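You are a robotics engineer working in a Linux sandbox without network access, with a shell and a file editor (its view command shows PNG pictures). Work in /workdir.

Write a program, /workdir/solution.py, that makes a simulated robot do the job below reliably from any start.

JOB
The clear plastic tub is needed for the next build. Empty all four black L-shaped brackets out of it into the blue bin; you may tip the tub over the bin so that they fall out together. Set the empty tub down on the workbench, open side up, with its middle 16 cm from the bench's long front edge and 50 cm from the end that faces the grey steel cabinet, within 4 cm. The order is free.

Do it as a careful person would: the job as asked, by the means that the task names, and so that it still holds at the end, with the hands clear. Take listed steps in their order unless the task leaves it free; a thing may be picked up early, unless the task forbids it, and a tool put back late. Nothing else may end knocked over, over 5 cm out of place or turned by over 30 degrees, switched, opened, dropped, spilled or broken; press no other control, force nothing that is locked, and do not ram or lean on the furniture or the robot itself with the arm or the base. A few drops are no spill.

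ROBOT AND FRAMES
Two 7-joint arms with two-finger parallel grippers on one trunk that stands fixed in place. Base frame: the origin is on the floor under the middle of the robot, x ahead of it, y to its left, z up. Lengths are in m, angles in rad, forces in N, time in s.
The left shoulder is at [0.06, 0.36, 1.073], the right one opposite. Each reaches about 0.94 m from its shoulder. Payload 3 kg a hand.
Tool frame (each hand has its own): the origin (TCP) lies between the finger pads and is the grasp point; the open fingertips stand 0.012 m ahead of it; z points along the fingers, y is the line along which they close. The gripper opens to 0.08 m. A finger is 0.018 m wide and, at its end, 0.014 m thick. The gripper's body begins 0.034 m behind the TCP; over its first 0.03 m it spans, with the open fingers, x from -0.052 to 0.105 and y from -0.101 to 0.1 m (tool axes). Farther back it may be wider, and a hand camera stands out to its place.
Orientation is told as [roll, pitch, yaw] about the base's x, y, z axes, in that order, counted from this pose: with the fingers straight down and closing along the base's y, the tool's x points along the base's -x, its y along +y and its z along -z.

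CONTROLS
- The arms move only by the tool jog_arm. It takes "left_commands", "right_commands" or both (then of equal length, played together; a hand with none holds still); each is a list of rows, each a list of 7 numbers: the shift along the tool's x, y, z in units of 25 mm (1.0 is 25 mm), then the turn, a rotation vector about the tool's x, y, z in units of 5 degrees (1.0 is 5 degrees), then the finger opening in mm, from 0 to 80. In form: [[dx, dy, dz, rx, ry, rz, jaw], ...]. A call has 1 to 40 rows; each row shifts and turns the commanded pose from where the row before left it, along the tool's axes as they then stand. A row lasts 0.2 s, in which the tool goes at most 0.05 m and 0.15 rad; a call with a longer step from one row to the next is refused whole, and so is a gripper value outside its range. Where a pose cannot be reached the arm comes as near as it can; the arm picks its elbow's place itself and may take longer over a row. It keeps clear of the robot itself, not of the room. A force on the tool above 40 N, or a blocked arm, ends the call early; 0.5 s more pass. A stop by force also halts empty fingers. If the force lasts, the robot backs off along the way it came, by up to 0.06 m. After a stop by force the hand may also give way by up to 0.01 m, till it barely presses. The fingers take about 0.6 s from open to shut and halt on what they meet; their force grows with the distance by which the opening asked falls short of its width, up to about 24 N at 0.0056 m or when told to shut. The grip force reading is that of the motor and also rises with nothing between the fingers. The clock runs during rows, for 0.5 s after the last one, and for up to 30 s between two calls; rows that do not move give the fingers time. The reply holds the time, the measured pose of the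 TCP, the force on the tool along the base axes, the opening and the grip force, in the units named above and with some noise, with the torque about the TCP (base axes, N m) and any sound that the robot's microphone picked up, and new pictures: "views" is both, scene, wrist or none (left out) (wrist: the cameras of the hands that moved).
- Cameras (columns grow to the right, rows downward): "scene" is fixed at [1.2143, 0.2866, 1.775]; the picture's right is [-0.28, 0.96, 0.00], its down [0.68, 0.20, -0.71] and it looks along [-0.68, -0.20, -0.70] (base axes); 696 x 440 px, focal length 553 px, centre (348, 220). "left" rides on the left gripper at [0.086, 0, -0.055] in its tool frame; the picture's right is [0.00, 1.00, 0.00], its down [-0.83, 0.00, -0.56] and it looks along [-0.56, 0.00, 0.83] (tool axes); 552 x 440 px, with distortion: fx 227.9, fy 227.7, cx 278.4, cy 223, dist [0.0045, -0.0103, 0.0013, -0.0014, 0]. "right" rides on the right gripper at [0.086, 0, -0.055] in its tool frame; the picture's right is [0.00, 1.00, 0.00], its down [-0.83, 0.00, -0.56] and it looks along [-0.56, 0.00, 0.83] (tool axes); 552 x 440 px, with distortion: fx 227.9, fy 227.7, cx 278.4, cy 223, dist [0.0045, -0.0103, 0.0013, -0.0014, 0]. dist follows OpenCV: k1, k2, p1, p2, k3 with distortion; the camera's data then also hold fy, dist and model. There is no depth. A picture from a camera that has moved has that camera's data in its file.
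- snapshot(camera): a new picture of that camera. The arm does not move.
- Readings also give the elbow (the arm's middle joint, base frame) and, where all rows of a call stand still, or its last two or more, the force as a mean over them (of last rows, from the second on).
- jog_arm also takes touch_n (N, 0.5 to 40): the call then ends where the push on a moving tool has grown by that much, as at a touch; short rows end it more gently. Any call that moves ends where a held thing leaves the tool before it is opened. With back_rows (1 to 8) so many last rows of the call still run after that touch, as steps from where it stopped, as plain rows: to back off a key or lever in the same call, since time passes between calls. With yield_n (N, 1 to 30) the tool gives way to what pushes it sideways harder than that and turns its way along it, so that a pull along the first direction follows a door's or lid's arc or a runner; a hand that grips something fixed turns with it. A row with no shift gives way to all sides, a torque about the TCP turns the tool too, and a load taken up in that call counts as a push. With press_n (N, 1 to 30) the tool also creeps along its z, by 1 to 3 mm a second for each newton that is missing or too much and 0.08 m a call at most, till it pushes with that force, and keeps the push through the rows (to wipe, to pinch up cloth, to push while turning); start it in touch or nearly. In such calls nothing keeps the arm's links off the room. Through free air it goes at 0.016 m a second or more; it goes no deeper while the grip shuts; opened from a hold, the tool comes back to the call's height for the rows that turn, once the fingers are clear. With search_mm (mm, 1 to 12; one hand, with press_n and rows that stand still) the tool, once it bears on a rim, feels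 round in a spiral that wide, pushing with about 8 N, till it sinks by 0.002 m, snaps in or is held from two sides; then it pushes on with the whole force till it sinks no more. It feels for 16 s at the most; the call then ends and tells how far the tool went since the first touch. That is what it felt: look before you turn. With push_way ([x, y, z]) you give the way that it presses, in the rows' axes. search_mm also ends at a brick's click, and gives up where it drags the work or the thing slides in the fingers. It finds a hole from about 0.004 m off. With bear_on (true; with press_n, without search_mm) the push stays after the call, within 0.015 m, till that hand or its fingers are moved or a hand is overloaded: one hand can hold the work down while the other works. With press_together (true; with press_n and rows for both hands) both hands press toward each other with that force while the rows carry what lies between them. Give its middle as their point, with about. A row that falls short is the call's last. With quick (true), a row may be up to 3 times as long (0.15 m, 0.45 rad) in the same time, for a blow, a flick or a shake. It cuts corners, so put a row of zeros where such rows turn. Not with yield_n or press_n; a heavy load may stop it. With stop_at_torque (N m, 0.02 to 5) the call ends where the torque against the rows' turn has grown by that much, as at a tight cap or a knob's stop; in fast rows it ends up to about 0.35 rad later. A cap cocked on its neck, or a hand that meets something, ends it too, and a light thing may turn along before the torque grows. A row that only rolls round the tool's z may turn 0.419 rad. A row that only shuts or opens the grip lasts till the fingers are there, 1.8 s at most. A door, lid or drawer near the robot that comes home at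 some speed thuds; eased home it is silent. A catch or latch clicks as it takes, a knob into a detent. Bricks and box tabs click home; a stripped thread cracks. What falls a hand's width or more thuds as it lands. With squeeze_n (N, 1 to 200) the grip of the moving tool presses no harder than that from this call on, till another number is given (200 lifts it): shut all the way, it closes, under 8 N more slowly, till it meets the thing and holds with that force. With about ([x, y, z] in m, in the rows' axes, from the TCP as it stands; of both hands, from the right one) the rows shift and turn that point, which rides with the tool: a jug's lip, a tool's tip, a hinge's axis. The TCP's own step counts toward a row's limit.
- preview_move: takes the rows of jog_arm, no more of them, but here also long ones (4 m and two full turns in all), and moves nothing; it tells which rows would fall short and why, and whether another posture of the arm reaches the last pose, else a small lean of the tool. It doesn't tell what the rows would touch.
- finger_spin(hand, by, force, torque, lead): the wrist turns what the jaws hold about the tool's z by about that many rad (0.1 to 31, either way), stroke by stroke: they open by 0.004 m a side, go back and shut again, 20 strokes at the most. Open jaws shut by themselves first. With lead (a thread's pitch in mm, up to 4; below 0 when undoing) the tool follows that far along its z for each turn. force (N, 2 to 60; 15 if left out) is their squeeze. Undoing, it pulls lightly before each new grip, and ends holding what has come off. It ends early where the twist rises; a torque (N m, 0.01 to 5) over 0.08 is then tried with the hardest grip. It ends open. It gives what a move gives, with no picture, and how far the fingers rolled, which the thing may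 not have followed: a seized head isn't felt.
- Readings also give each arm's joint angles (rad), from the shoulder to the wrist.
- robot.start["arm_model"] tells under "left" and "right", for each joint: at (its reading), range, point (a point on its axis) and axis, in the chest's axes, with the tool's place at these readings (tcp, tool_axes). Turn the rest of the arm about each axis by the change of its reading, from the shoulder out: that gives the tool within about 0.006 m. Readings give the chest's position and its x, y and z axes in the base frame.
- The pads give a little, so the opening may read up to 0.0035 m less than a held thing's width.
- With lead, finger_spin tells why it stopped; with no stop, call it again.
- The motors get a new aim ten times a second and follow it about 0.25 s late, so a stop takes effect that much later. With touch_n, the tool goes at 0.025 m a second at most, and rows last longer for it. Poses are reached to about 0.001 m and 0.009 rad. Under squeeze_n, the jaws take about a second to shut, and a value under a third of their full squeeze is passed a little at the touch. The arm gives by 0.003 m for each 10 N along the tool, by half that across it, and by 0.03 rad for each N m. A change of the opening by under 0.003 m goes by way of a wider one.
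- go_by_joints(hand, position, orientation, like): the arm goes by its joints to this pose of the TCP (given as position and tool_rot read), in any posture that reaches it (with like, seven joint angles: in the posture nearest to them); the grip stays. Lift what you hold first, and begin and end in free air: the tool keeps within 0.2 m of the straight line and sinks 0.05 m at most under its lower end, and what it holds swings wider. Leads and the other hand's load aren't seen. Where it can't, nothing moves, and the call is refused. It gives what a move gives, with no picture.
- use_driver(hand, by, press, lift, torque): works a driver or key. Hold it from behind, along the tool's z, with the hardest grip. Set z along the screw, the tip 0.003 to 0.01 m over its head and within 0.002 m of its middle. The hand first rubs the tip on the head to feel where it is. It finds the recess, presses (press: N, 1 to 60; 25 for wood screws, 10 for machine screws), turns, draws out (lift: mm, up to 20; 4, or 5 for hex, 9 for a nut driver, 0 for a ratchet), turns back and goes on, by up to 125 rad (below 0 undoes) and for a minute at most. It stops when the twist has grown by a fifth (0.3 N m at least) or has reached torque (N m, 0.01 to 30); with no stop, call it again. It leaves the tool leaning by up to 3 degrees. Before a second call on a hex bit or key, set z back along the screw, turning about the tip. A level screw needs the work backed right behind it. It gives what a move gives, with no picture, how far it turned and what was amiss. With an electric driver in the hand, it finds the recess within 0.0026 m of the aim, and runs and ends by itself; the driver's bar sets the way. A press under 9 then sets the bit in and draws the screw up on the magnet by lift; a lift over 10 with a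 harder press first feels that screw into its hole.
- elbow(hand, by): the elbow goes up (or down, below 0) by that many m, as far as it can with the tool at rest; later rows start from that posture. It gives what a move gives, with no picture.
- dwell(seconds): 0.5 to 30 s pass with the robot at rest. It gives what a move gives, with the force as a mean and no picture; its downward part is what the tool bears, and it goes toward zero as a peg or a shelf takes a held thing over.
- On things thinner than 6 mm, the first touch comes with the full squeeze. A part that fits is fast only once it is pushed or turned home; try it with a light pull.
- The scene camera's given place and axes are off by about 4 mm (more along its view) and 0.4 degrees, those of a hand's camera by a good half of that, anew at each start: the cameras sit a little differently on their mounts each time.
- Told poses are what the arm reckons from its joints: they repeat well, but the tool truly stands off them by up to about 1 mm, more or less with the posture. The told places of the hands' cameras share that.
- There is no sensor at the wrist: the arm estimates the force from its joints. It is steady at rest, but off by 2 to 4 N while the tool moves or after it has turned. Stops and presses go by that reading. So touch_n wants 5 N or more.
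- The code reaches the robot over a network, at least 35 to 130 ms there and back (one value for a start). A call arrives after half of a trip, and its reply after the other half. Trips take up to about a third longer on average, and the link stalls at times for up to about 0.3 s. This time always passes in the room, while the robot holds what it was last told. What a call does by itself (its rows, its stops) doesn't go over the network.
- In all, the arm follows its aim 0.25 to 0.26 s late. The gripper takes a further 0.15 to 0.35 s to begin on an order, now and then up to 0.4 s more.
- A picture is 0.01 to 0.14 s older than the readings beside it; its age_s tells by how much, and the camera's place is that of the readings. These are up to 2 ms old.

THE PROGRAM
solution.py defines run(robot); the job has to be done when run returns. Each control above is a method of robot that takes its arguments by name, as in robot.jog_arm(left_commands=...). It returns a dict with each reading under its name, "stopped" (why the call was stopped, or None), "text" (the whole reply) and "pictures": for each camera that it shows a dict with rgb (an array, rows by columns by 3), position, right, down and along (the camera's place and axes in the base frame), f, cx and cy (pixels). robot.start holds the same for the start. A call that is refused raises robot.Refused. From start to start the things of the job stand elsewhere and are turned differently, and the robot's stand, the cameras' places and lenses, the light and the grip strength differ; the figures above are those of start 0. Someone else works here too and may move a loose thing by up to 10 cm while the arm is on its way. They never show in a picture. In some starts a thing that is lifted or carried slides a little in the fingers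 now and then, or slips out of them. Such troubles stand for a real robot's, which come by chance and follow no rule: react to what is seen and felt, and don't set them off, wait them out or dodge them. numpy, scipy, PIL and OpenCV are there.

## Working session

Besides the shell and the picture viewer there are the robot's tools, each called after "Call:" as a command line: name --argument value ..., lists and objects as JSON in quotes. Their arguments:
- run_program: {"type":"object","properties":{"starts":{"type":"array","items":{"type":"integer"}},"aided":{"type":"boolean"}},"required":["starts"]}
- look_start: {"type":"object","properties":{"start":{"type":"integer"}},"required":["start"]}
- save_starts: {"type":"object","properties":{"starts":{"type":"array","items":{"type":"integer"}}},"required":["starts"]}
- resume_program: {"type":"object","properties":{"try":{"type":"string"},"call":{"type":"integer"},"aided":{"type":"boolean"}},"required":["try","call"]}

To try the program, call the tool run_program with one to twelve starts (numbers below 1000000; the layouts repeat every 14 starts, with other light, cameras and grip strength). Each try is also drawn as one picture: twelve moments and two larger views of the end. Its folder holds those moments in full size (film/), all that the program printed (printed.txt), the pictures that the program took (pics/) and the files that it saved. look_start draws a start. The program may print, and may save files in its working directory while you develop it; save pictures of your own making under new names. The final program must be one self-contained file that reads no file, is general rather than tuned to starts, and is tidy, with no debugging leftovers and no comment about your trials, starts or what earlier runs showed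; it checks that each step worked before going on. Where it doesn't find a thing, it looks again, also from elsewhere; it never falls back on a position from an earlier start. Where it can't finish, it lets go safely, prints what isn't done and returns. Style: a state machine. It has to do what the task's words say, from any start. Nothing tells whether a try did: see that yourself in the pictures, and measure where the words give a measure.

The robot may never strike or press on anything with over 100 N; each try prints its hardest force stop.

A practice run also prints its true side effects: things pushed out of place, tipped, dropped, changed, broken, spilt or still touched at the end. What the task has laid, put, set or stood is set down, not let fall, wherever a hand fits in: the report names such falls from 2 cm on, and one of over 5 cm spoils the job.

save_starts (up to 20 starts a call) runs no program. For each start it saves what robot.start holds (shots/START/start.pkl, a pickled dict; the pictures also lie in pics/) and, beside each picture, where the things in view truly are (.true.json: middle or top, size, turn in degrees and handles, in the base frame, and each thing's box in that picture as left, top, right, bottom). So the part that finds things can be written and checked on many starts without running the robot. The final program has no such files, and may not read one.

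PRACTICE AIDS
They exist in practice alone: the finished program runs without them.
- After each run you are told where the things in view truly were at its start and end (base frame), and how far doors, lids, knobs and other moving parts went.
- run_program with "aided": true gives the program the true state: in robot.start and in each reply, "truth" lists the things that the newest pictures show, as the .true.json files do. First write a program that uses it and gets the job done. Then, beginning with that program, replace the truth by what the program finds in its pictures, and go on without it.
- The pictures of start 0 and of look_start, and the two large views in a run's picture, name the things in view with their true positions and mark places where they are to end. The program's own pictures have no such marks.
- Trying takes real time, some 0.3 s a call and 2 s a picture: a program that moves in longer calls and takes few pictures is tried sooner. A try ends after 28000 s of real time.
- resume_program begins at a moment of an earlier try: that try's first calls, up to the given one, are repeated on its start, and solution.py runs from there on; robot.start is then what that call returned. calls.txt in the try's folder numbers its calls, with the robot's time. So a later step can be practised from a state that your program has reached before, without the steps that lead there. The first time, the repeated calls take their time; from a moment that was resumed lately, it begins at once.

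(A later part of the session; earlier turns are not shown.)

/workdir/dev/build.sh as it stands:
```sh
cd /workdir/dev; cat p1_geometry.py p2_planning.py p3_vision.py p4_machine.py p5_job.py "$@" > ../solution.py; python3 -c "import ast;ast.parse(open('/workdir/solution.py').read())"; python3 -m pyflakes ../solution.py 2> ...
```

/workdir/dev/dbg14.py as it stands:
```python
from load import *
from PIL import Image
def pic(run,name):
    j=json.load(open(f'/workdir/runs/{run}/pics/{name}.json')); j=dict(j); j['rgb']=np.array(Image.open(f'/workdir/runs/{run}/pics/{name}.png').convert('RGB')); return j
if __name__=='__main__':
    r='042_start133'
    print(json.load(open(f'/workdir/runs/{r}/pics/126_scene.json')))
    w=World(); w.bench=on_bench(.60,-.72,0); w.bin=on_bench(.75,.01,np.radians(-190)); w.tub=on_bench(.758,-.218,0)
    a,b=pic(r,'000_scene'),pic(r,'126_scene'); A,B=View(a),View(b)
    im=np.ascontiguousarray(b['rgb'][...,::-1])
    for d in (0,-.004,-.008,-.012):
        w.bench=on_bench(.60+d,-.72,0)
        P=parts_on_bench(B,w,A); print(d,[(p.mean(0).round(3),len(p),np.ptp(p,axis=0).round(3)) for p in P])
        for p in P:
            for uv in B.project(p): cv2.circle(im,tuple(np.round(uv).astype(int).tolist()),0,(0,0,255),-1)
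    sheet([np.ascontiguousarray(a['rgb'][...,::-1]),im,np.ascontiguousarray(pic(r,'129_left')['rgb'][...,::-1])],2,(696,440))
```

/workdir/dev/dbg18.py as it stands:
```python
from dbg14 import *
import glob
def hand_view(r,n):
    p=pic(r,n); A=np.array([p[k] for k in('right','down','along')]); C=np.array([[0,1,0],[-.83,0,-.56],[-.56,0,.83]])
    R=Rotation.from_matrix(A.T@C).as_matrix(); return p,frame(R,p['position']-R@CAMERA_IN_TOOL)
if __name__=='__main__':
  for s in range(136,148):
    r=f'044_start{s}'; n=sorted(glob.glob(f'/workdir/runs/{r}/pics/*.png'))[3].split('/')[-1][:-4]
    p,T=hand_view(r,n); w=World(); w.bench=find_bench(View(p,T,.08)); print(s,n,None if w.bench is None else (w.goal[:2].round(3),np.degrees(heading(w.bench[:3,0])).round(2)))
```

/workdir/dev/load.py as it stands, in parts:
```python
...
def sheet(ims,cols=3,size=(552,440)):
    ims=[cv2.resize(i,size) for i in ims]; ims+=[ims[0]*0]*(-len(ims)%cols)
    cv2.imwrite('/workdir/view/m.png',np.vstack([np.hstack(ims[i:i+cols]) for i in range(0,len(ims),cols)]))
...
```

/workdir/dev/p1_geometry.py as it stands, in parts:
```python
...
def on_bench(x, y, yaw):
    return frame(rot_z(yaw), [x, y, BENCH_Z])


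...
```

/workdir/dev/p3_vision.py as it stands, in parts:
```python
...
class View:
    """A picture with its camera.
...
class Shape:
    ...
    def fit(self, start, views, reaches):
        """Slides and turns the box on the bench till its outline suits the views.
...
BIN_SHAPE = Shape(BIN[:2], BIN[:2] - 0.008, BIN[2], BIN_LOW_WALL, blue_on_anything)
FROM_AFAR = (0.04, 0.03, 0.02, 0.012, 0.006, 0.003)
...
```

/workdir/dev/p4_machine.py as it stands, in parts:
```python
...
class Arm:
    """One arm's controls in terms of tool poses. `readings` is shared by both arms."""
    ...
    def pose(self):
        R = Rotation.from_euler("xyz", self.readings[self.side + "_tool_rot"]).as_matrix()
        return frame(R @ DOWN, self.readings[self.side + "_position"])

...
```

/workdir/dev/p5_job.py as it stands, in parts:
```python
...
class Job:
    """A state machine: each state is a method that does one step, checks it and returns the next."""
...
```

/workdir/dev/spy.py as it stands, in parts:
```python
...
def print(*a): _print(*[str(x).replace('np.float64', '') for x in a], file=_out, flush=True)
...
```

```bash
cd /workdir/runs; for r in 045_start155 045_start157; do echo $r; awk '{printf "%s:%s:%s ", $1,$2,substr($4,1,1)}' $r/calls.txt | cut -c1-1500; echo; ls $r/pics | grep png | tr '\n' ' ' | sed 's/.png//g' | cut -c1-1200; echo; done
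```

```text
045_start155
1:3.8:j 2:3.9:p 3:8.4:j 4:8.5:s 5:15.6:j 6:15.7:p 7:20.3:j 8:20.4:s 9:20.4:s 10:22.6:p 11:22.7:s 12:26.3:j 13:26.3:s 14:28.1:j 15:28.2:s 16:31.3:j 17:31.4:s 18:32.8:j 19:32.8:s 20:35.0:j 21:35.0:s 22:35.3:p 23:41.5:j 24:41.5:s 25:45.5:j 26:45.6:s 27:45.7:p 28:48.7:j 29:54.8:j 30:56.4:j 31:60.5:j 32:61.8:j 33:64.0:j 34:64.0:p 35:66.6:j 36:66.7:s 37:66.7:s 38:69.0:p 39:69.1:s 40:72.5:j 41:72.5:s 42:74.3:j 43:74.4:s 44:77.5:j 45:77.6:s 46:79.0:j 47:79.0:s 48:81.2:j 49:81.3:s 50:81.5:p 51:87.7:j 52:87.7:s 53:91.7:j 54:91.7:s 55:91.8:p 56:94.8:j 57:100.9:j 58:102.5:j 59:106.6:j 60:108.0:j 61:110.1:j 62:110.2:p 63:112.7:j 64:112.8:s 65:112.8:s 66:115.0:p 67:115.1:s 68:118.5:j 69:118.5:s 70:120.3:j 71:120.3:s 72:123.5:j 73:123.6:s 74:124.9:j 75:125.0:s 76:127.2:j 77:127.2:s 78:127.4:p 79:133.7:j 80:133.7:s 81:137.8:j 82:137.9:s 83:137.9:p 84:141.1:j 85:147.4:j 86:148.9:j 87:153.1:j 88:154.4:j 89:156.6:j 90:156.6:p 91:159.2:j 92:159.2:s 93:159.3:s 94:161.5:p 95:161.5:s 96:164.9:j 97:165.0:s 98:166.7:j 99:166.8:s 100:170.0:j 101:170.0:s 102:171.4:j 103:171.4:s 104:173.6:j 105:173.7:s 106:173.8:p 107:180.0:j 108:180.1:s 109:184.0:j 110:184.1:s 111:184.2:p 112:187.1:j 113:193.2:j 114:195.0:j 115:199.2:j 116:200.5:j 117:202.7:j 118:202.8:p 119:205.3:j 120:205.4:s 121:205.4:s 122:207.6:p 123:207.6:s 124:211.0:j 125:211.1:s 126:212.8:j 127:212.9:s 128:216.1:j 129:216.1:s 130:217.3:j 131:217.3:s 132:219.5:j 133:219.6:s 134:219.8:p 135:226.0:j 136:226.2:s 137:230.2:j 138:230.2:s 139:230.3:p 

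000_left 000_right 000_scene 005_right 010_left 011_right 014_right 016_left 019_left 021_left 023_left 026_left 030_left 032_left 046_left 047_right 049_right 052_left 054_left 057_left 059_left 061_left 065_left 067_left 081_left 082_right 084_right 086_left 089_left 091_left 093_left 096_left 099_left 102_left 114_left 115_right 117_right 120_left 122_left 124_left 126_left 129_left 132_left 135_left 147_left 148_right 150_right 152_left 154_left 156_left 159_left 161_left 164_left 167_left 178_left 179_right 181_right 183_left 186_left 188_left 190_left 192_left 195_left 198_left 209_left 210_right 212_right 214_left 216_left 219_left 221_left 223_left 226_left 228_left 240_left 241_right 243_right 245_left 247_left 249_left 251_left 253_left 257_left 259_left 270_left 271_right 273_right 275_left 277_left 279_left 281_left 283_left 287_left 289_left 300_left 301_right 303_right 305_left 307_left 309_left 311_left 313_left 317_left 319_left 330_left 331_right 333_right 335_left 337_left 339_left 341_left 343_left 346_left 349_left 

045_start157
1:3.8:j 2:4.0:p 3:8.6:j 4:8.7:s 5:15.8:j 6:16.1:p 7:20.7:j 8:20.8:s 9:21.0:s 10:22.8:p 11:22.9:s 12:26.4:j 13:26.5:s 14:28.4:j 15:28.5:s 16:31.8:j 17:31.9:s 18:33.4:j 19:33.5:s 20:35.7:j 21:35.8:s 22:36.1:p 23:42.5:j 24:42.6:s 25:46.7:j 26:46.9:s 27:47.0:p 28:50.0:j 29:56.3:j 30:58.1:j 31:61.3:j 32:63.2:j 33:64.3:j 34:65.7:j 35:67.9:j 36:68.1:p 37:70.7:j 38:70.8:s 39:71.0:s 40:73.2:p 41:73.3:s 42:76.7:j 43:76.8:s 44:78.7:j 45:78.8:s 46:82.1:j 47:82.2:s 48:83.7:j 49:83.8:s 50:86.1:j 51:86.2:s 52:86.5:p 53:92.7:j 54:92.9:s 55:96.9:j 56:97.0:s 57:97.2:p 58:100.0:j 59:106.2:j 60:108.1:j 61:112.3:j 62:113.7:j 63:116.0:j 64:116.1:p 65:118.7:j 66:118.8:s 67:119.0:s 68:120.9:p 69:121.0:s 70:124.4:j 71:124.6:s 72:126.4:j 73:126.5:s 74:129.8:j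 75:129.9:s 76:131.4:j 77:131.5:s 78:133.8:j 79:133.9:s 80:134.2:p 81:140.4:j 82:140.6:s 83:144.6:j 84:144.7:s 85:144.9:p 86:147.7:j 87:153.9:j 88:155.7:j 89:160.0:j 90:161.6:j 91:163.8:j 92:164.0:p 93:166.6:j 94:166.7:s 95:166.8:s 96:168.7:p 97:168.8:s 98:172.3:j 99:172.4:s 100:174.3:j 101:174.4:s 102:177.6:j 103:177.8:s 104:179.2:j 105:179.3:s 106:181.6:j 107:181.7:s 108:182.0:p 109:188.3:j 110:188.4:s 111:192.4:j 112:192.6:s 113:192.7:p 114:195.5:j 115:201.8:j 116:203.5:j 117:207.6:j 118:209.0:j 119:211.2:j 120:211.4:p 121:214.0:j 122:214.1:s 123:214.3:s 124:216.1:p 125:216.2:s 126:219.7:j 127:219.8:s 128:221.7:j 129:221.8:s 130:225.2:j 131:225.3:s 132:226.9:j 133:227.0:s 134:229.3:j 135:229.4:s 136:229.7:p 137:236.2:j 138:236.3:s 139:241.1:j 1

000_left 000_right 000_scene 005_right 010_left 011_right 014_right 017_left 019_left 022_left 024_left 026_left 030_left 032_left 048_left 049_right 051_right 054_left 056_left 059_left 061_left 063_left 067_left 069_left 083_left 084_right 086_right 088_left 091_left 093_left 095_left 098_left 101_left 104_left 116_left 117_right 119_right 121_left 124_left 126_left 128_left 130_left 134_left 136_left 148_left 149_right 151_right 153_left 155_left 157_left 160_left 162_left 165_left 168_right 172_right 183_left 188_right 190_right 192_right 194_right 203_right 206_right 209_right 210_left 213_scene 216_left 
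```

View /workdir/runs/045_start155/film.png

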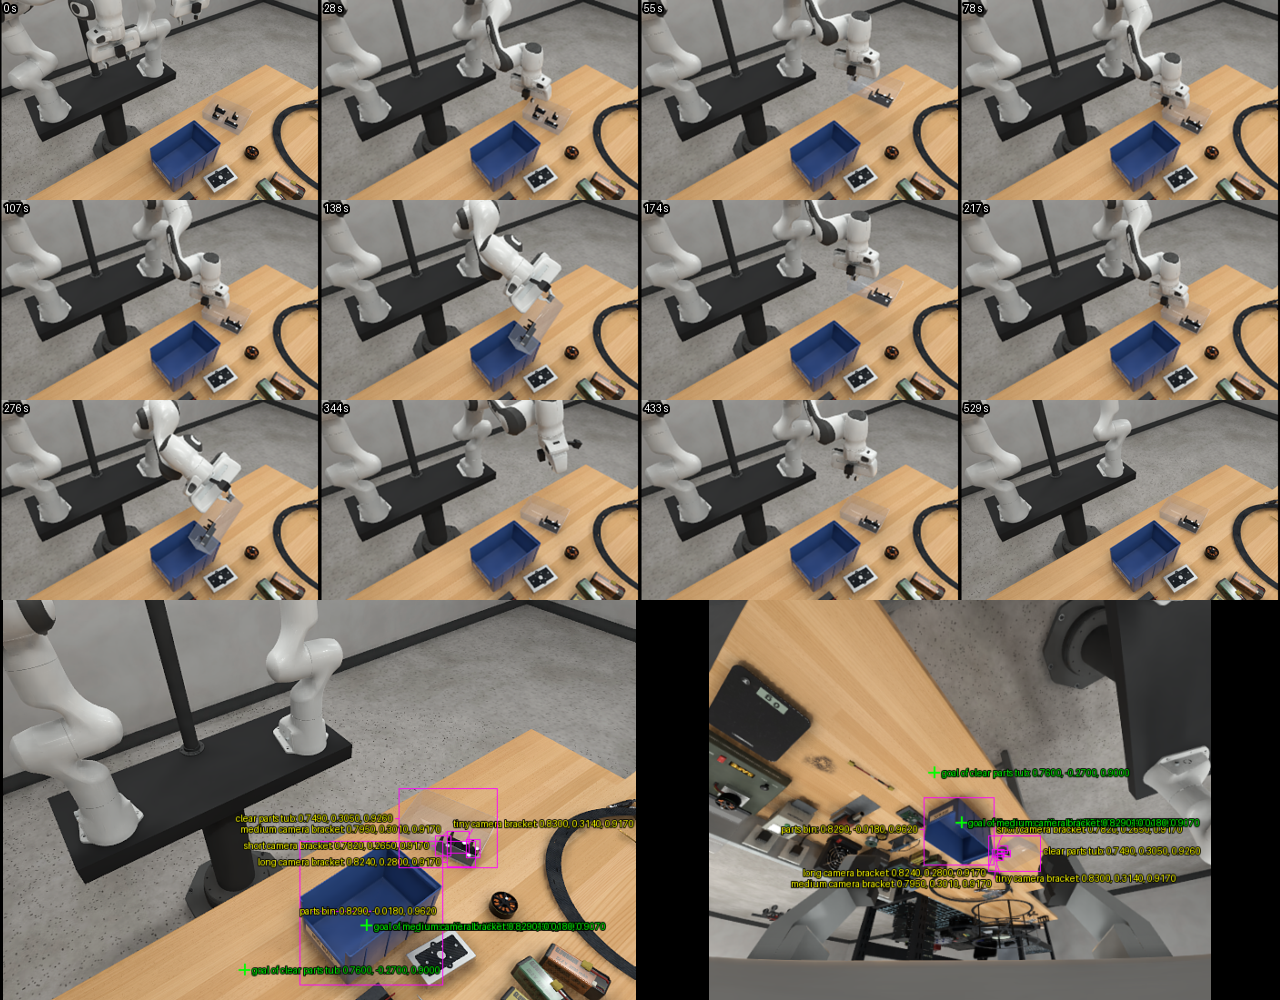

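View /workdir/runs/045_start157/film.png

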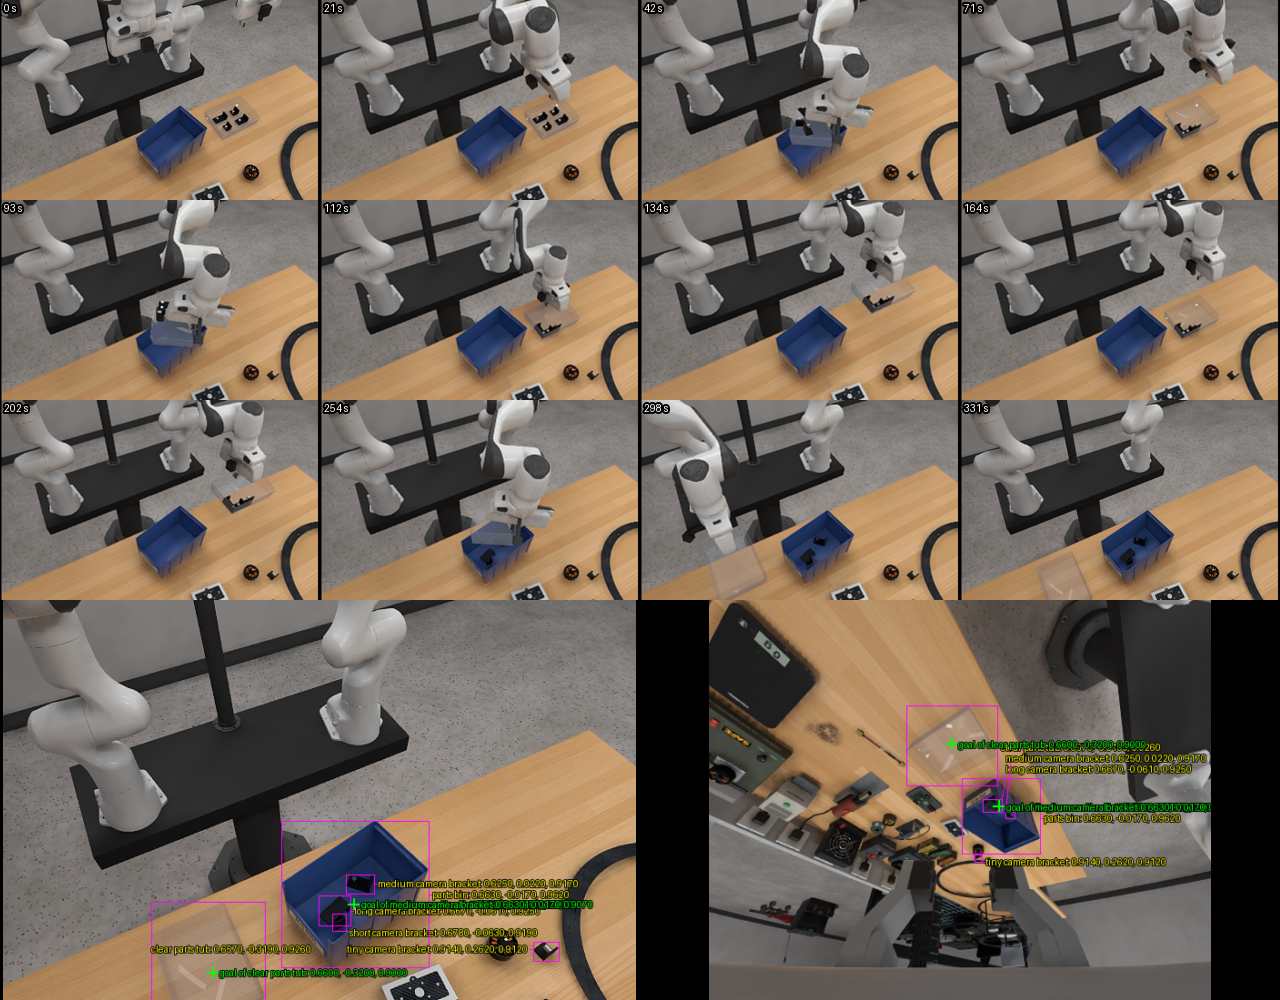

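```bash
cd /workdir/dev; python3 - <<'E'
from dbg18 import *
ims=[]
for r,ns in [('045_start155',['023_left','026_left','030_left','032_left']),('045_start157',['024_left','026_left','030_left','032_left']),('045_start157',['061_left','063_left','067_left','069_left']),('044_start144',['032_left','035_left','039_left','041_left'])]:
    ims+=[np.ascontiguousarray(pic(r,n)['rgb'][...,::-1]) for n in ns]
sheet(ims,4,(460,367))
E
```

```text
(no output)
```

View /workdir/view/m.png

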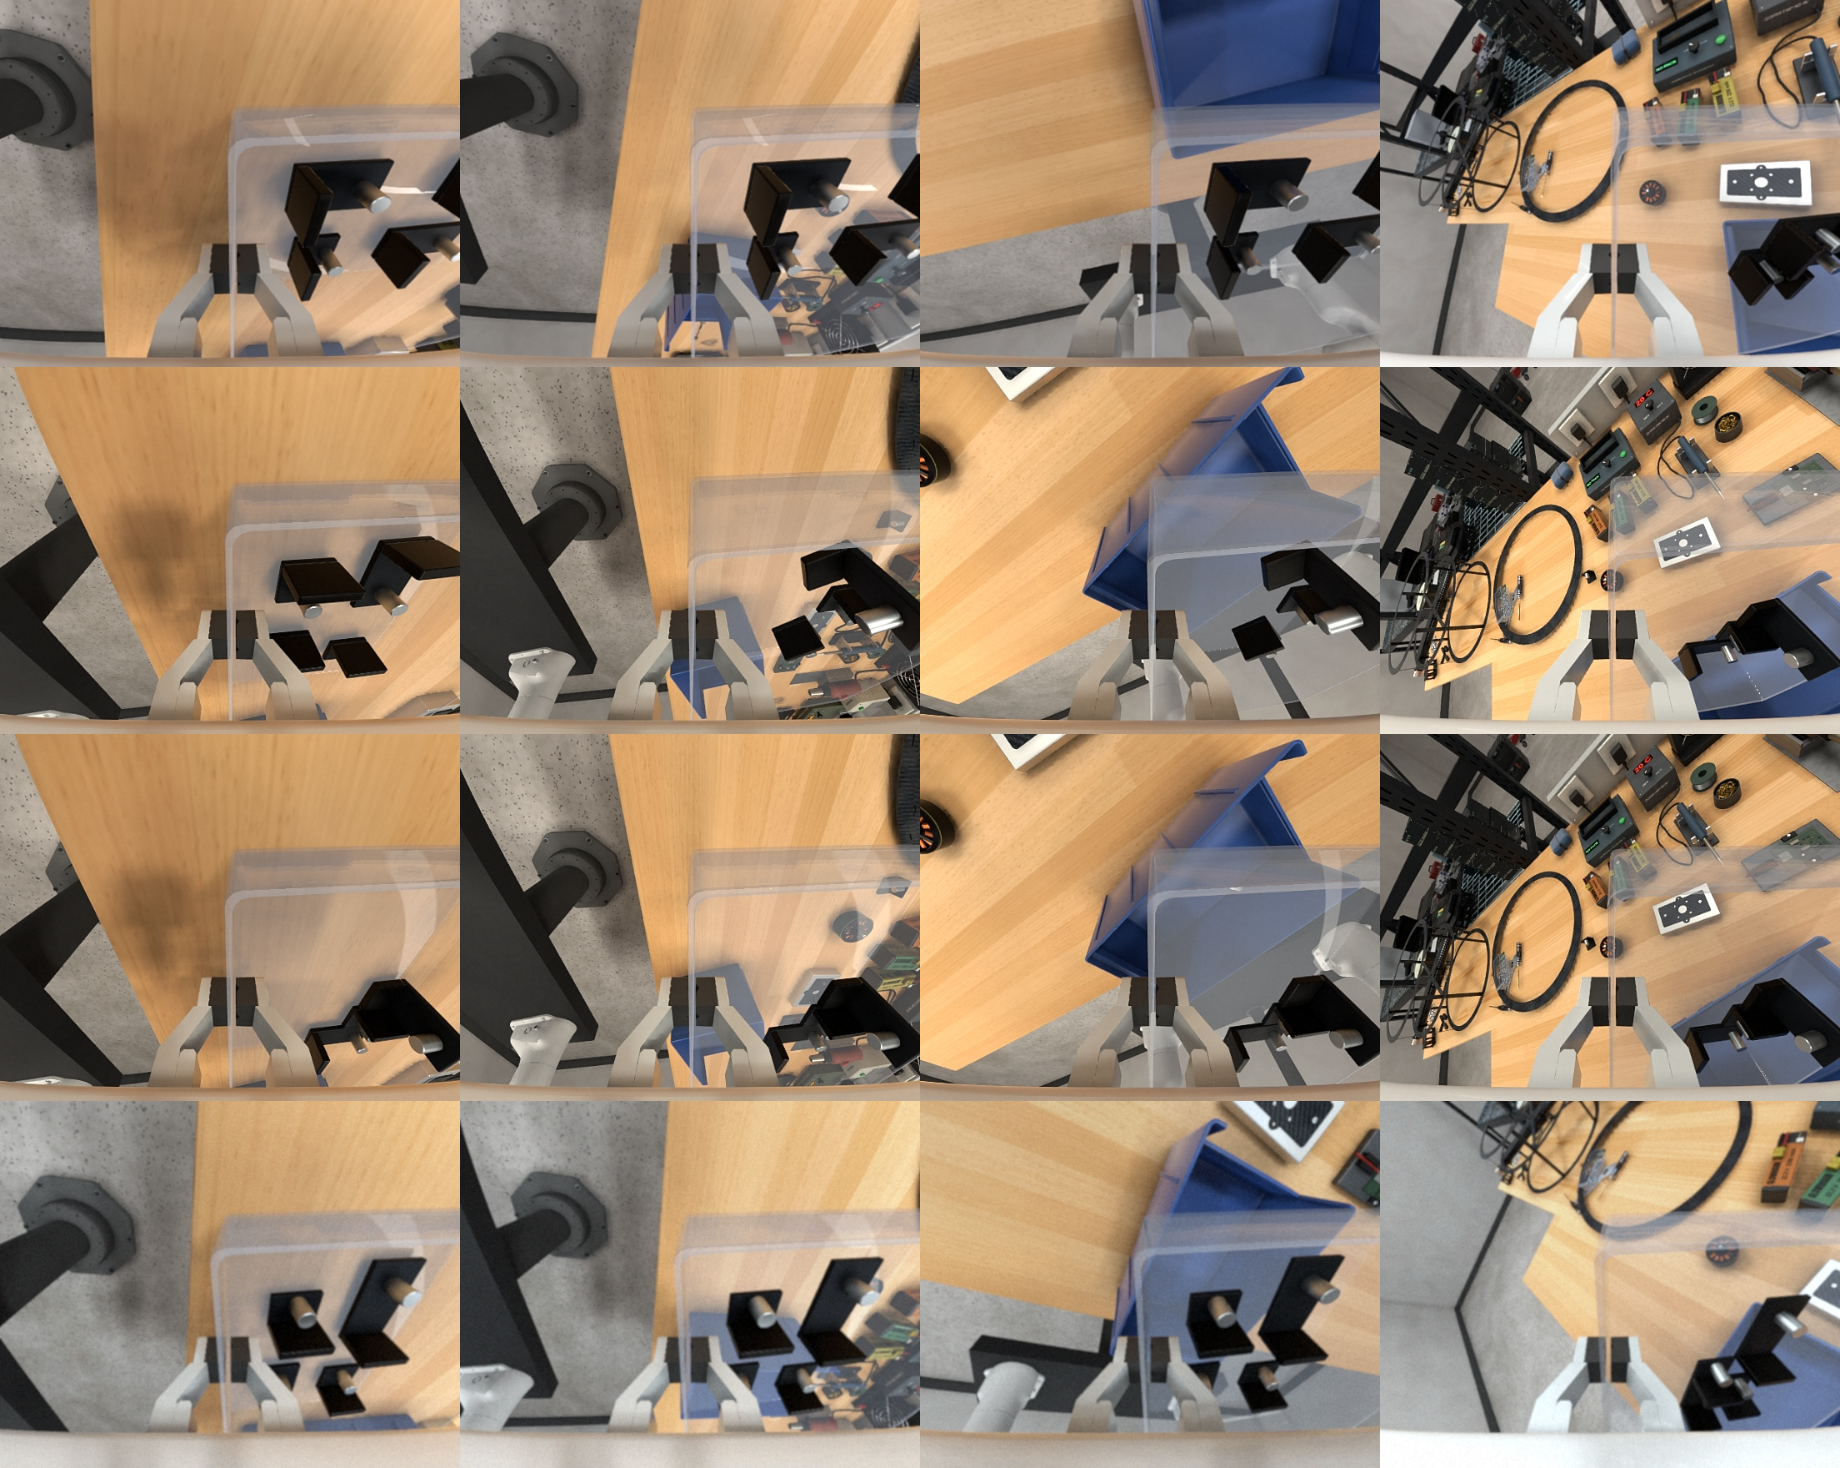

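```bash
cd /workdir/dev; cat > exp8.py <<'E'

Job.MAX_TROUBLES = 0
_jog = Arm.jog
def jog(s, rows, **o):
    r = _jog(s, rows, **o)
    if s.jaw == 0: print('   w', s.readings['time'], len(rows), s.width, s.readings[s.side + '_grip_force'])
    return r
Arm.jog = jog
_rs = rim_slope
def rim_slope(*a):
    v = _rs(*a); print('   rim', v); return v
E
sh build.sh spy.py exp8.py
```

```text
1415 ../solution.py
```

Call:
run_program --starts '[155,144]' --aided true

```text
start 155: the program ran to its end; ended at 69 s after 34 calls; force stops 0; side effects: none; picture: runs/046_start155/film.png
truly, at the start (base frame, m): short camera bracket middle [0.733, 0.275, 0.917], turned 19.0 degrees; parts bin middle [0.829, -0.018, 0.962], turned 2.0 degrees; long camera bracket middle [0.809, 0.301, 0.917], turned 19.0 degrees; tiny camera bracket middle [0.792, 0.35, 0.917], turned 19.0 degrees; medium camera bracket middle [0.717, 0.325, 0.917], turned 19.0 degrees; clear parts tub middle [0.763, 0.312, 0.926], turned 19.0 degrees; workbench front strip top [0.74, 0.07, 0.9], turned -90.0 degrees
truly, at the end (base frame, m): short camera bracket middle [0.778, 0.265, 0.917], turned 20.0 degrees; parts bin middle [0.829, -0.018, 0.962], turned 2.0 degrees; long camera bracket middle [0.835, 0.284, 0.917], turned 19.0 degrees; tiny camera bracket middle [0.842, 0.318, 0.917], turned 19.0 degrees; medium camera bracket middle [0.806, 0.306, 0.917], turned 19.0 degrees; clear parts tub middle [0.761, 0.311, 0.926], turned 19.0 degrees; workbench front strip top [0.74, 0.07, 0.9], turned -90.0 degrees
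truly, parts that move: bench scale tare button slides from 0 (shut) to 2 (open) mm: -0 at the start, -0 to -0 on the way, -0 at the end

start 144: the program ran to its end; ended at 78 s after 40 calls; force stops 0; side effects: none; picture: runs/046_start144/film.png
truly, at the start (base frame, m): short camera bracket middle [0.681, 0.244, 0.917], turned 99.0 degrees; parts bin middle [0.728, 0.074, 0.962], turned 90.0 degrees; long camera bracket middle [0.669, 0.323, 0.917], turned 99.0 degrees; tiny camera bracket middle [0.617, 0.315, 0.917], turned 99.0 degrees; medium camera bracket middle [0.629, 0.236, 0.917], turned 99.0 degrees; clear parts tub middle [0.65, 0.28, 0.926], turned 99.0 degrees; workbench front strip top [0.69, 0.07, 0.9], turned -90.0 degrees
truly, at the end (base frame, m): short camera bracket middle [0.707, 0.212, 0.917], turned 99.0 degrees; parts bin middle [0.728, 0.074, 0.962], turned 90.0 degrees; long camera bracket middle [0.697, 0.277, 0.917], turned 99.0 degrees; tiny camera bracket middle [0.67, 0.254, 0.917], turned 99.0 degrees; medium camera bracket middle [0.676, 0.217, 0.917], turned 99.0 degrees; clear parts tub middle [0.647, 0.28, 0.926], turned 99.0 degrees; workbench front strip top [0.69, 0.07, 0.9], turned -90.0 degrees
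truly, parts that move: bench scale tare button slides from 0 (shut) to 2 (open) mm: -0 at the start, -0 to -0 on the way, -0 at the end; shrink sleeve slides from -12 (shut) to 76 (open) mm: -0 at the start, -0 to -0 on the way, -0 at the end; outer jig screw turns from 0 (shut) to 612 (open) degrees: 0 at the start, 0 to 0 on the way, 0 at the end; near jig screw turns from 0 (shut) to 612 (open) degrees: 0 at the start, 0 to 0 on the way, 0 at the end
```

```bash
cd /workdir/runs; for r in 046_*; do echo == $r; cut -c1-130 $r/notes.txt | tail -n +4; done; echo; grep -h '^take' 01[1-8]*/notes.txt 027*/notes.txt | awk '{print $NF}' | sort | uniq -c; echo tilt; grep -h 'held pour' 01[1-8]*/notes.txt 027*/notes.txt 043*/notes.txt| awk '{print $4}' | sort | uniq -c;  echo carry; grep -h 'held carry' 01[1-8]*/notes.txt 027*/notes.txt | awk '{print $4}' | sort | uniq -c
```

```text
== 046_start144
   w 47.2 2 0.0029 24.5
  held take 47.2 0.0029 0.929 off(tool,mm) [ 0. -2.  0.] tilt 0 exp 0
   rim 0.3760000000000002
   w 49.6 8 0.0029 24.8
take l t 49.6 cpu 0.1 loaded  bin [0. 3.] 0 [0.028 0.07  0.029] 0.0029
  held carry 49.6 0.0029 1.114 off(tool,mm) [ 0. -2.  2.] tilt 2 exp 1
   rim 0.3800000000000002
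  slide 0.0 0.3760000000000002
   w 53.5 14 0.0029 25.4
  held carry 53.5 0.0029 1.116 off(tool,mm) [ 1. -3.  2.] tilt 1 exp 1
   rim 0.3760000000000002
  slide 0.0 0.3760000000000002
carry l t 53.5 cpu 0.2 loaded  bin [0. 3.] 0
   w 57.8 17 0.0026 24.7
  held pour 57.8 0.0026 1.221 off(tool,mm) [-0. -2.  1.] tilt 63 exp 62
   rim None
  slide 23.0 0.3760000000000002
pour l t 57.8 cpu 0.0 loaded  bin [0. 3.] 0
Trouble: the tub has slid too far to be tipped
   w 60.8 10 0.0029 24.7
   w 64.3 14 0.0029 25.0
   w 65.9 5 0.0029 25.1
   w 70.2 18 0.0029 24.5
Not done: the tub is not emptied into the bin.
Not done: the tub was not both set down and seen at its place.
give_up l t 77.7 cpu 0.0 loaded  tub [-126.  145.] -83 bin [0. 3.] 0
END False troubles 1 t 77.7
== 046_start155
   w 34.0 2 0.0028 35.6
  held take 34.0 0.0028 0.929 off(tool,mm) [ 1. -2.  1.] tilt 0 exp 0
   rim 0.4520000000000003
   w 36.3 8 0.0028 36.1
take l t 36.3 cpu 0.1 loaded  bin [ 0. -5.] -0 [-0.098  0.     0.029] 0.0028
  held carry 36.3 0.0028 1.113 off(tool,mm) [ 1. -2.  2.] tilt 2 exp 0
   rim 0.4520000000000003
  slide 0.0 0.4520000000000003
   w 42.7 28 0.0028 36.6
  held carry 42.7 0.0028 1.114 off(tool,mm) [-0. -3.  2.] tilt 2 exp 0
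   rim 0.4480000000000003
  slide 0.3 0.4520000000000003
carry l t 42.7 cpu 0.2 loaded  bin [ 0. -5.] -0
   w 46.7 17 0.0024 36.2
  held pour 46.7 0.0024 1.222 off(tool,mm) [ 0. -2.  2.] tilt 63 exp 62
   rim None
  slide 23.0 0.4520000000000003
pour l t 46.7 cpu 0.0 loaded  bin [ 0. -5.] -0
Trouble: the tub has slid too far to be tipped
   w 49.8 12 0.0028 35.9
   w 56.1 28 0.0028 36.0
   w 57.6 5 0.0028 36.4
   w 61.6 17 0.0028 35.6
Not done: the tub is not emptied into the bin.
Not done: the tub was not both set down and seen at its place.
give_up l t 68.8 cpu 0.1 loaded  tub [-112.  255.] -81 bin [ 0. -5.] -0
END False troubles 1 t 68.8

      4 0.0
      4 0.0024
      7 0.0025
     22 0.0026
     63 0.0027
      4 0.0028
     10 0.0029
      1 0.0275
      1 0.0278
      2 0.0282
      2 0.0283
      1 0.0285
tilt
      1 0.002
      1 0.0023
      5 0.0024
      7 0.0025
     20 0.0026
     35 0.0027
      4 0.0028
      7 0.0029
carry
      6 0.0024
      5 0.0025
     12 0.0026
     28 0.0027
      4 0.0028
     12 0.0029
```

```bash
cd /workdir/dev; cat > dbg20.py <<'E'
import glob,re,collections,numpy as np
for pat in ('01[1-8]*','02[78]*','04[36]*'):
    C={'carry':collections.Counter(),'pour':collections.Counter()}
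    for f in sorted(glob.glob(f'/workdir/runs/{pat}/notes.txt')):
        w0=None
        for l in open(f):
            m=re.match(r'\s+held (\w+) (\S+) (\S+) (\S+) off\(tool,mm\) \[(.*?)\] tilt (\S+) exp (\S+)',l)
            if not m: continue
            tag,w,off=m[1],float(m[3]),np.array(m[5].split(),float)
            if tag=='take': w0,o0=w,off
            elif tag in C and w0:
                d=round((w-w0)*1e4); real=np.linalg.norm(off-o0)>7
                C[tag][(d,'REAL' if real else '')]+=1
                if real or d<=-3: print(f.split('/')[-2],tag,w0,w,off-o0,m[6],m[7])
    print(pat,{k:sorted(v.items()) for k,v in C.items()})
E
python3 dbg20.py
```

```text
018_start45 carry 0.0027 0.0024 [ 0.  0. 26.] 2 0
018_start45 carry 0.0027 0.0027 [1. 0. 8.] 1 0
018_start45 carry 0.0027 0.0027 [1. 0. 8.] 1 0
018_start45 pour 0.0027 0.0027 [0. 0. 9.] 63 62
018_start45 carry 0.0027 0.0027 [1. 0. 9.] 2 0
018_start45 carry 0.0027 0.0027 [1. 0. 9.] 1 0
018_start45 pour 0.0027 0.0027 [1. 0. 8.] 63 62
018_start45 pour 0.0027 0.0027 [1. 0. 8.] 2 0
018_start47 carry 0.0029 0.0025 [ 0. -1.  7.] 2 0
018_start47 carry 0.0029 0.0025 [ 1. -1.  7.] 1 0
018_start47 pour 0.0029 0.0025 [0. 1. 6.] 63 62
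018_start47 pour 0.0029 0.0025 [0. 1. 6.] 63 62
018_start47 carry 0.0029 0.0025 [ 1. -1.  7.] 2 0
018_start47 carry 0.0029 0.0025 [ 0. -1.  7.] 2 0
018_start47 pour 0.0029 0.0025 [0. 0. 7.] 63 62
018_start47 carry 0.0029 0.0025 [-1. -1. 27.] 3 0
018_start48 carry 0.0024 0.0024 [ 0.  0. 28.] 2 0
018_start48 carry 0.0028 0.0024 [ 0. -1. 10.] 2 1
018_start48 carry 0.0028 0.0024 [ 0. -1.  9.] 1 0
018_start48 pour 0.0028 0.0024 [ 0. -2. 10.] 63 62
018_start48 pour 0.0028 0.0024 [ 0. -2. 10.] 63 62
018_start48 carry 0.0028 0.0024 [ 0. -1. 10.] 2 0
018_start48 carry 0.0028 0.0024 [ 1. -2. 10.] 1 0
018_start48 pour 0.0028 0.0024 [ 0. -1. 10.] 63 62
018_start48 pour 0.0028 0.0024 [ 0. -1. 11.] 63 62
018_start48 pour 0.0028 0.0024 [ 0. -1.  9.] 1 0
01[1-8]* {'carry': [((-4, 'REAL'), 9), ((-3, 'REAL'), 1), ((0, ''), 42), ((0, 'REAL'), 5), ((2, ''), 4)], 'pour': [((-4, ''), 3), ((-4, 'REAL'), 5), ((-1, ''), 2), ((0, ''), 35), ((0, 'REAL'), 3), ((2, ''), 1)]}
028_start18 carry 0.0025 0.0025 [ 7.  0. 15.] 16 1
028_start18 carry 0.0025 0.0025 [ 7. -1. 14.] 16 1
028_start18 pour 0.0025 0.0025 [ 7.  1. 13.] 74 62
028_start18 pour 0.0025 0.0025 [ 6.  0. 13.] 15 0
028_start20 carry 0.0027 0.0027 [1. 1. 8.] 1 1
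028_start20 carry 0.0027 0.0027 [1. 1. 8.] 1 1
028_start20 carry 0.0027 0.0027 [1. 0. 8.] 2 0
028_start20 pour 0.0027 0.0027 [1. 0. 8.] 63 62
028_start20 pour 0.0027 0.0027 [1. 0. 9.] 1 0
02[78]* {'carry': [((0, ''), 21), ((0, 'REAL'), 5)], 'pour': [((0, ''), 20), ((0, 'REAL'), 4)]}
046_start144 pour 0.0029 0.0026 [-0.  0.  1.] 63 62
046_start155 pour 0.0028 0.0024 [-1.  0.  1.] 63 62
04[36]* {'carry': [((0, ''), 14), ((1, ''), 2)], 'pour': [((-4, ''), 1), ((-3, ''), 1), ((0, ''), 12)]}
```

```bash
cd /workdir/dev; ls ../runs/045_start157/film; python3 - <<'E'
from dbg18 import *
r='045_start157'
ims=[np.ascontiguousarray(pic(r,n)['rgb'][...,::-1]) for n in ['019_left','022_left','024_left','026_left','032_left','048_left']]
sheet(ims,3)
E
```

```text
00_0s.png
01_21s.png
02_42s.png
03_71s.png
04_93s.png
05_112s.png
06_134s.png
07_164s.png
08_202s.png
09_254s.png
10_298s.png
11_331s.png
```

View /workdir/view/m.png

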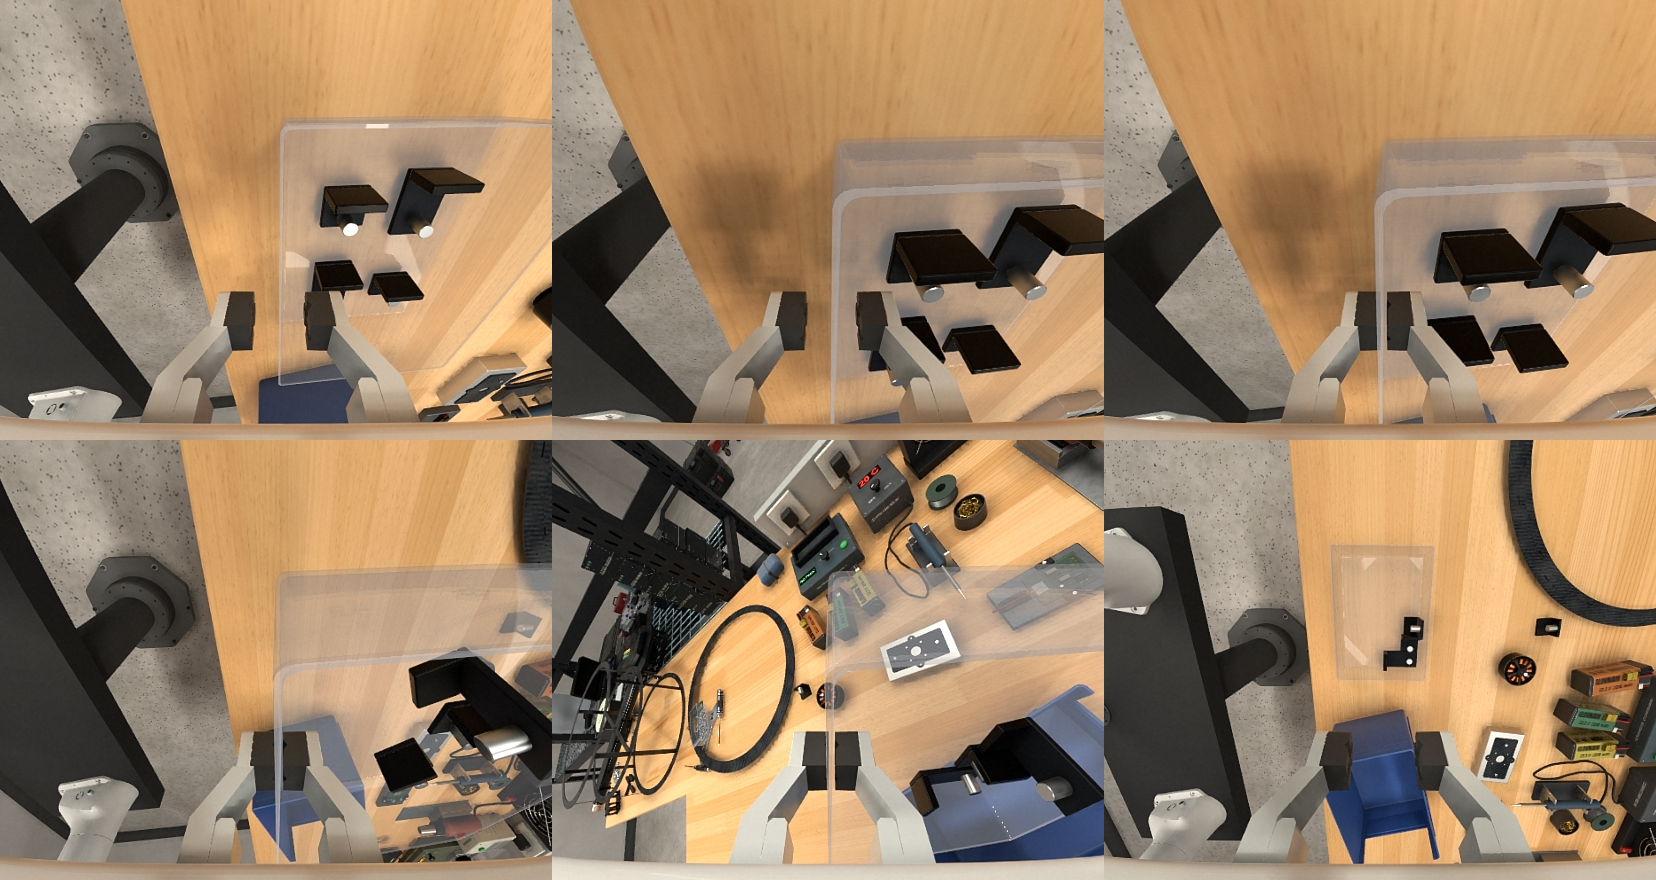

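```bash
cd /workdir/dev; awk 'NR>=126 && NR<=150 {printf "%s:%s:%s ", $1,$2,substr($4,1,1)}' ../runs/045_start157/calls.txt; python3 - <<'E'
from dbg18 import *
r='045_start157'
ims=[np.ascontiguousarray(pic(r,n)['rgb'][...,::-1]) for n in ['160_left','162_left','165_left','151_right','168_right','172_right']]
ims+=[cv2.imread(f'/workdir/runs/{r}/film/{n}.png') for n in ('08_202s','09_254s','10_298s')]
sheet(ims,3)
for n in ['014_right','151_right','168_right','172_right']:
    p,T=hand_view(r,n); f=BIN_SHAPE.fit(on_bench(.634,-.026,np.radians(-76)),[View(p,T,.08)],FROM_AFAR[1:]); print(n,f.pose[:2,3].round(3),round(f.share,2))
E
```

```text
126:219.7:j 127:219.8:s 128:221.7:j 129:221.8:s 130:225.2:j 131:225.3:s 132:226.9:j 133:227.0:s 134:229.3:j 135:229.4:s 136:229.7:p 137:236.2:j 138:236.3:s 139:241.1:j 140:241.2:s 141:248.3:j 142:248.4:p 143:253.8:j 144:253.9:s 145:254.9:p 146:258.3:j 147:260.2:j 148:262.0:j 149:265.2:j 150:266.4:j 014_right [ 0.634 -0.022] 1.0
151_right [ 0.634 -0.023] 1.0
168_right [ 0.634 -0.023] 0.99
172_right [ 0.662 -0.014] 1.0
```

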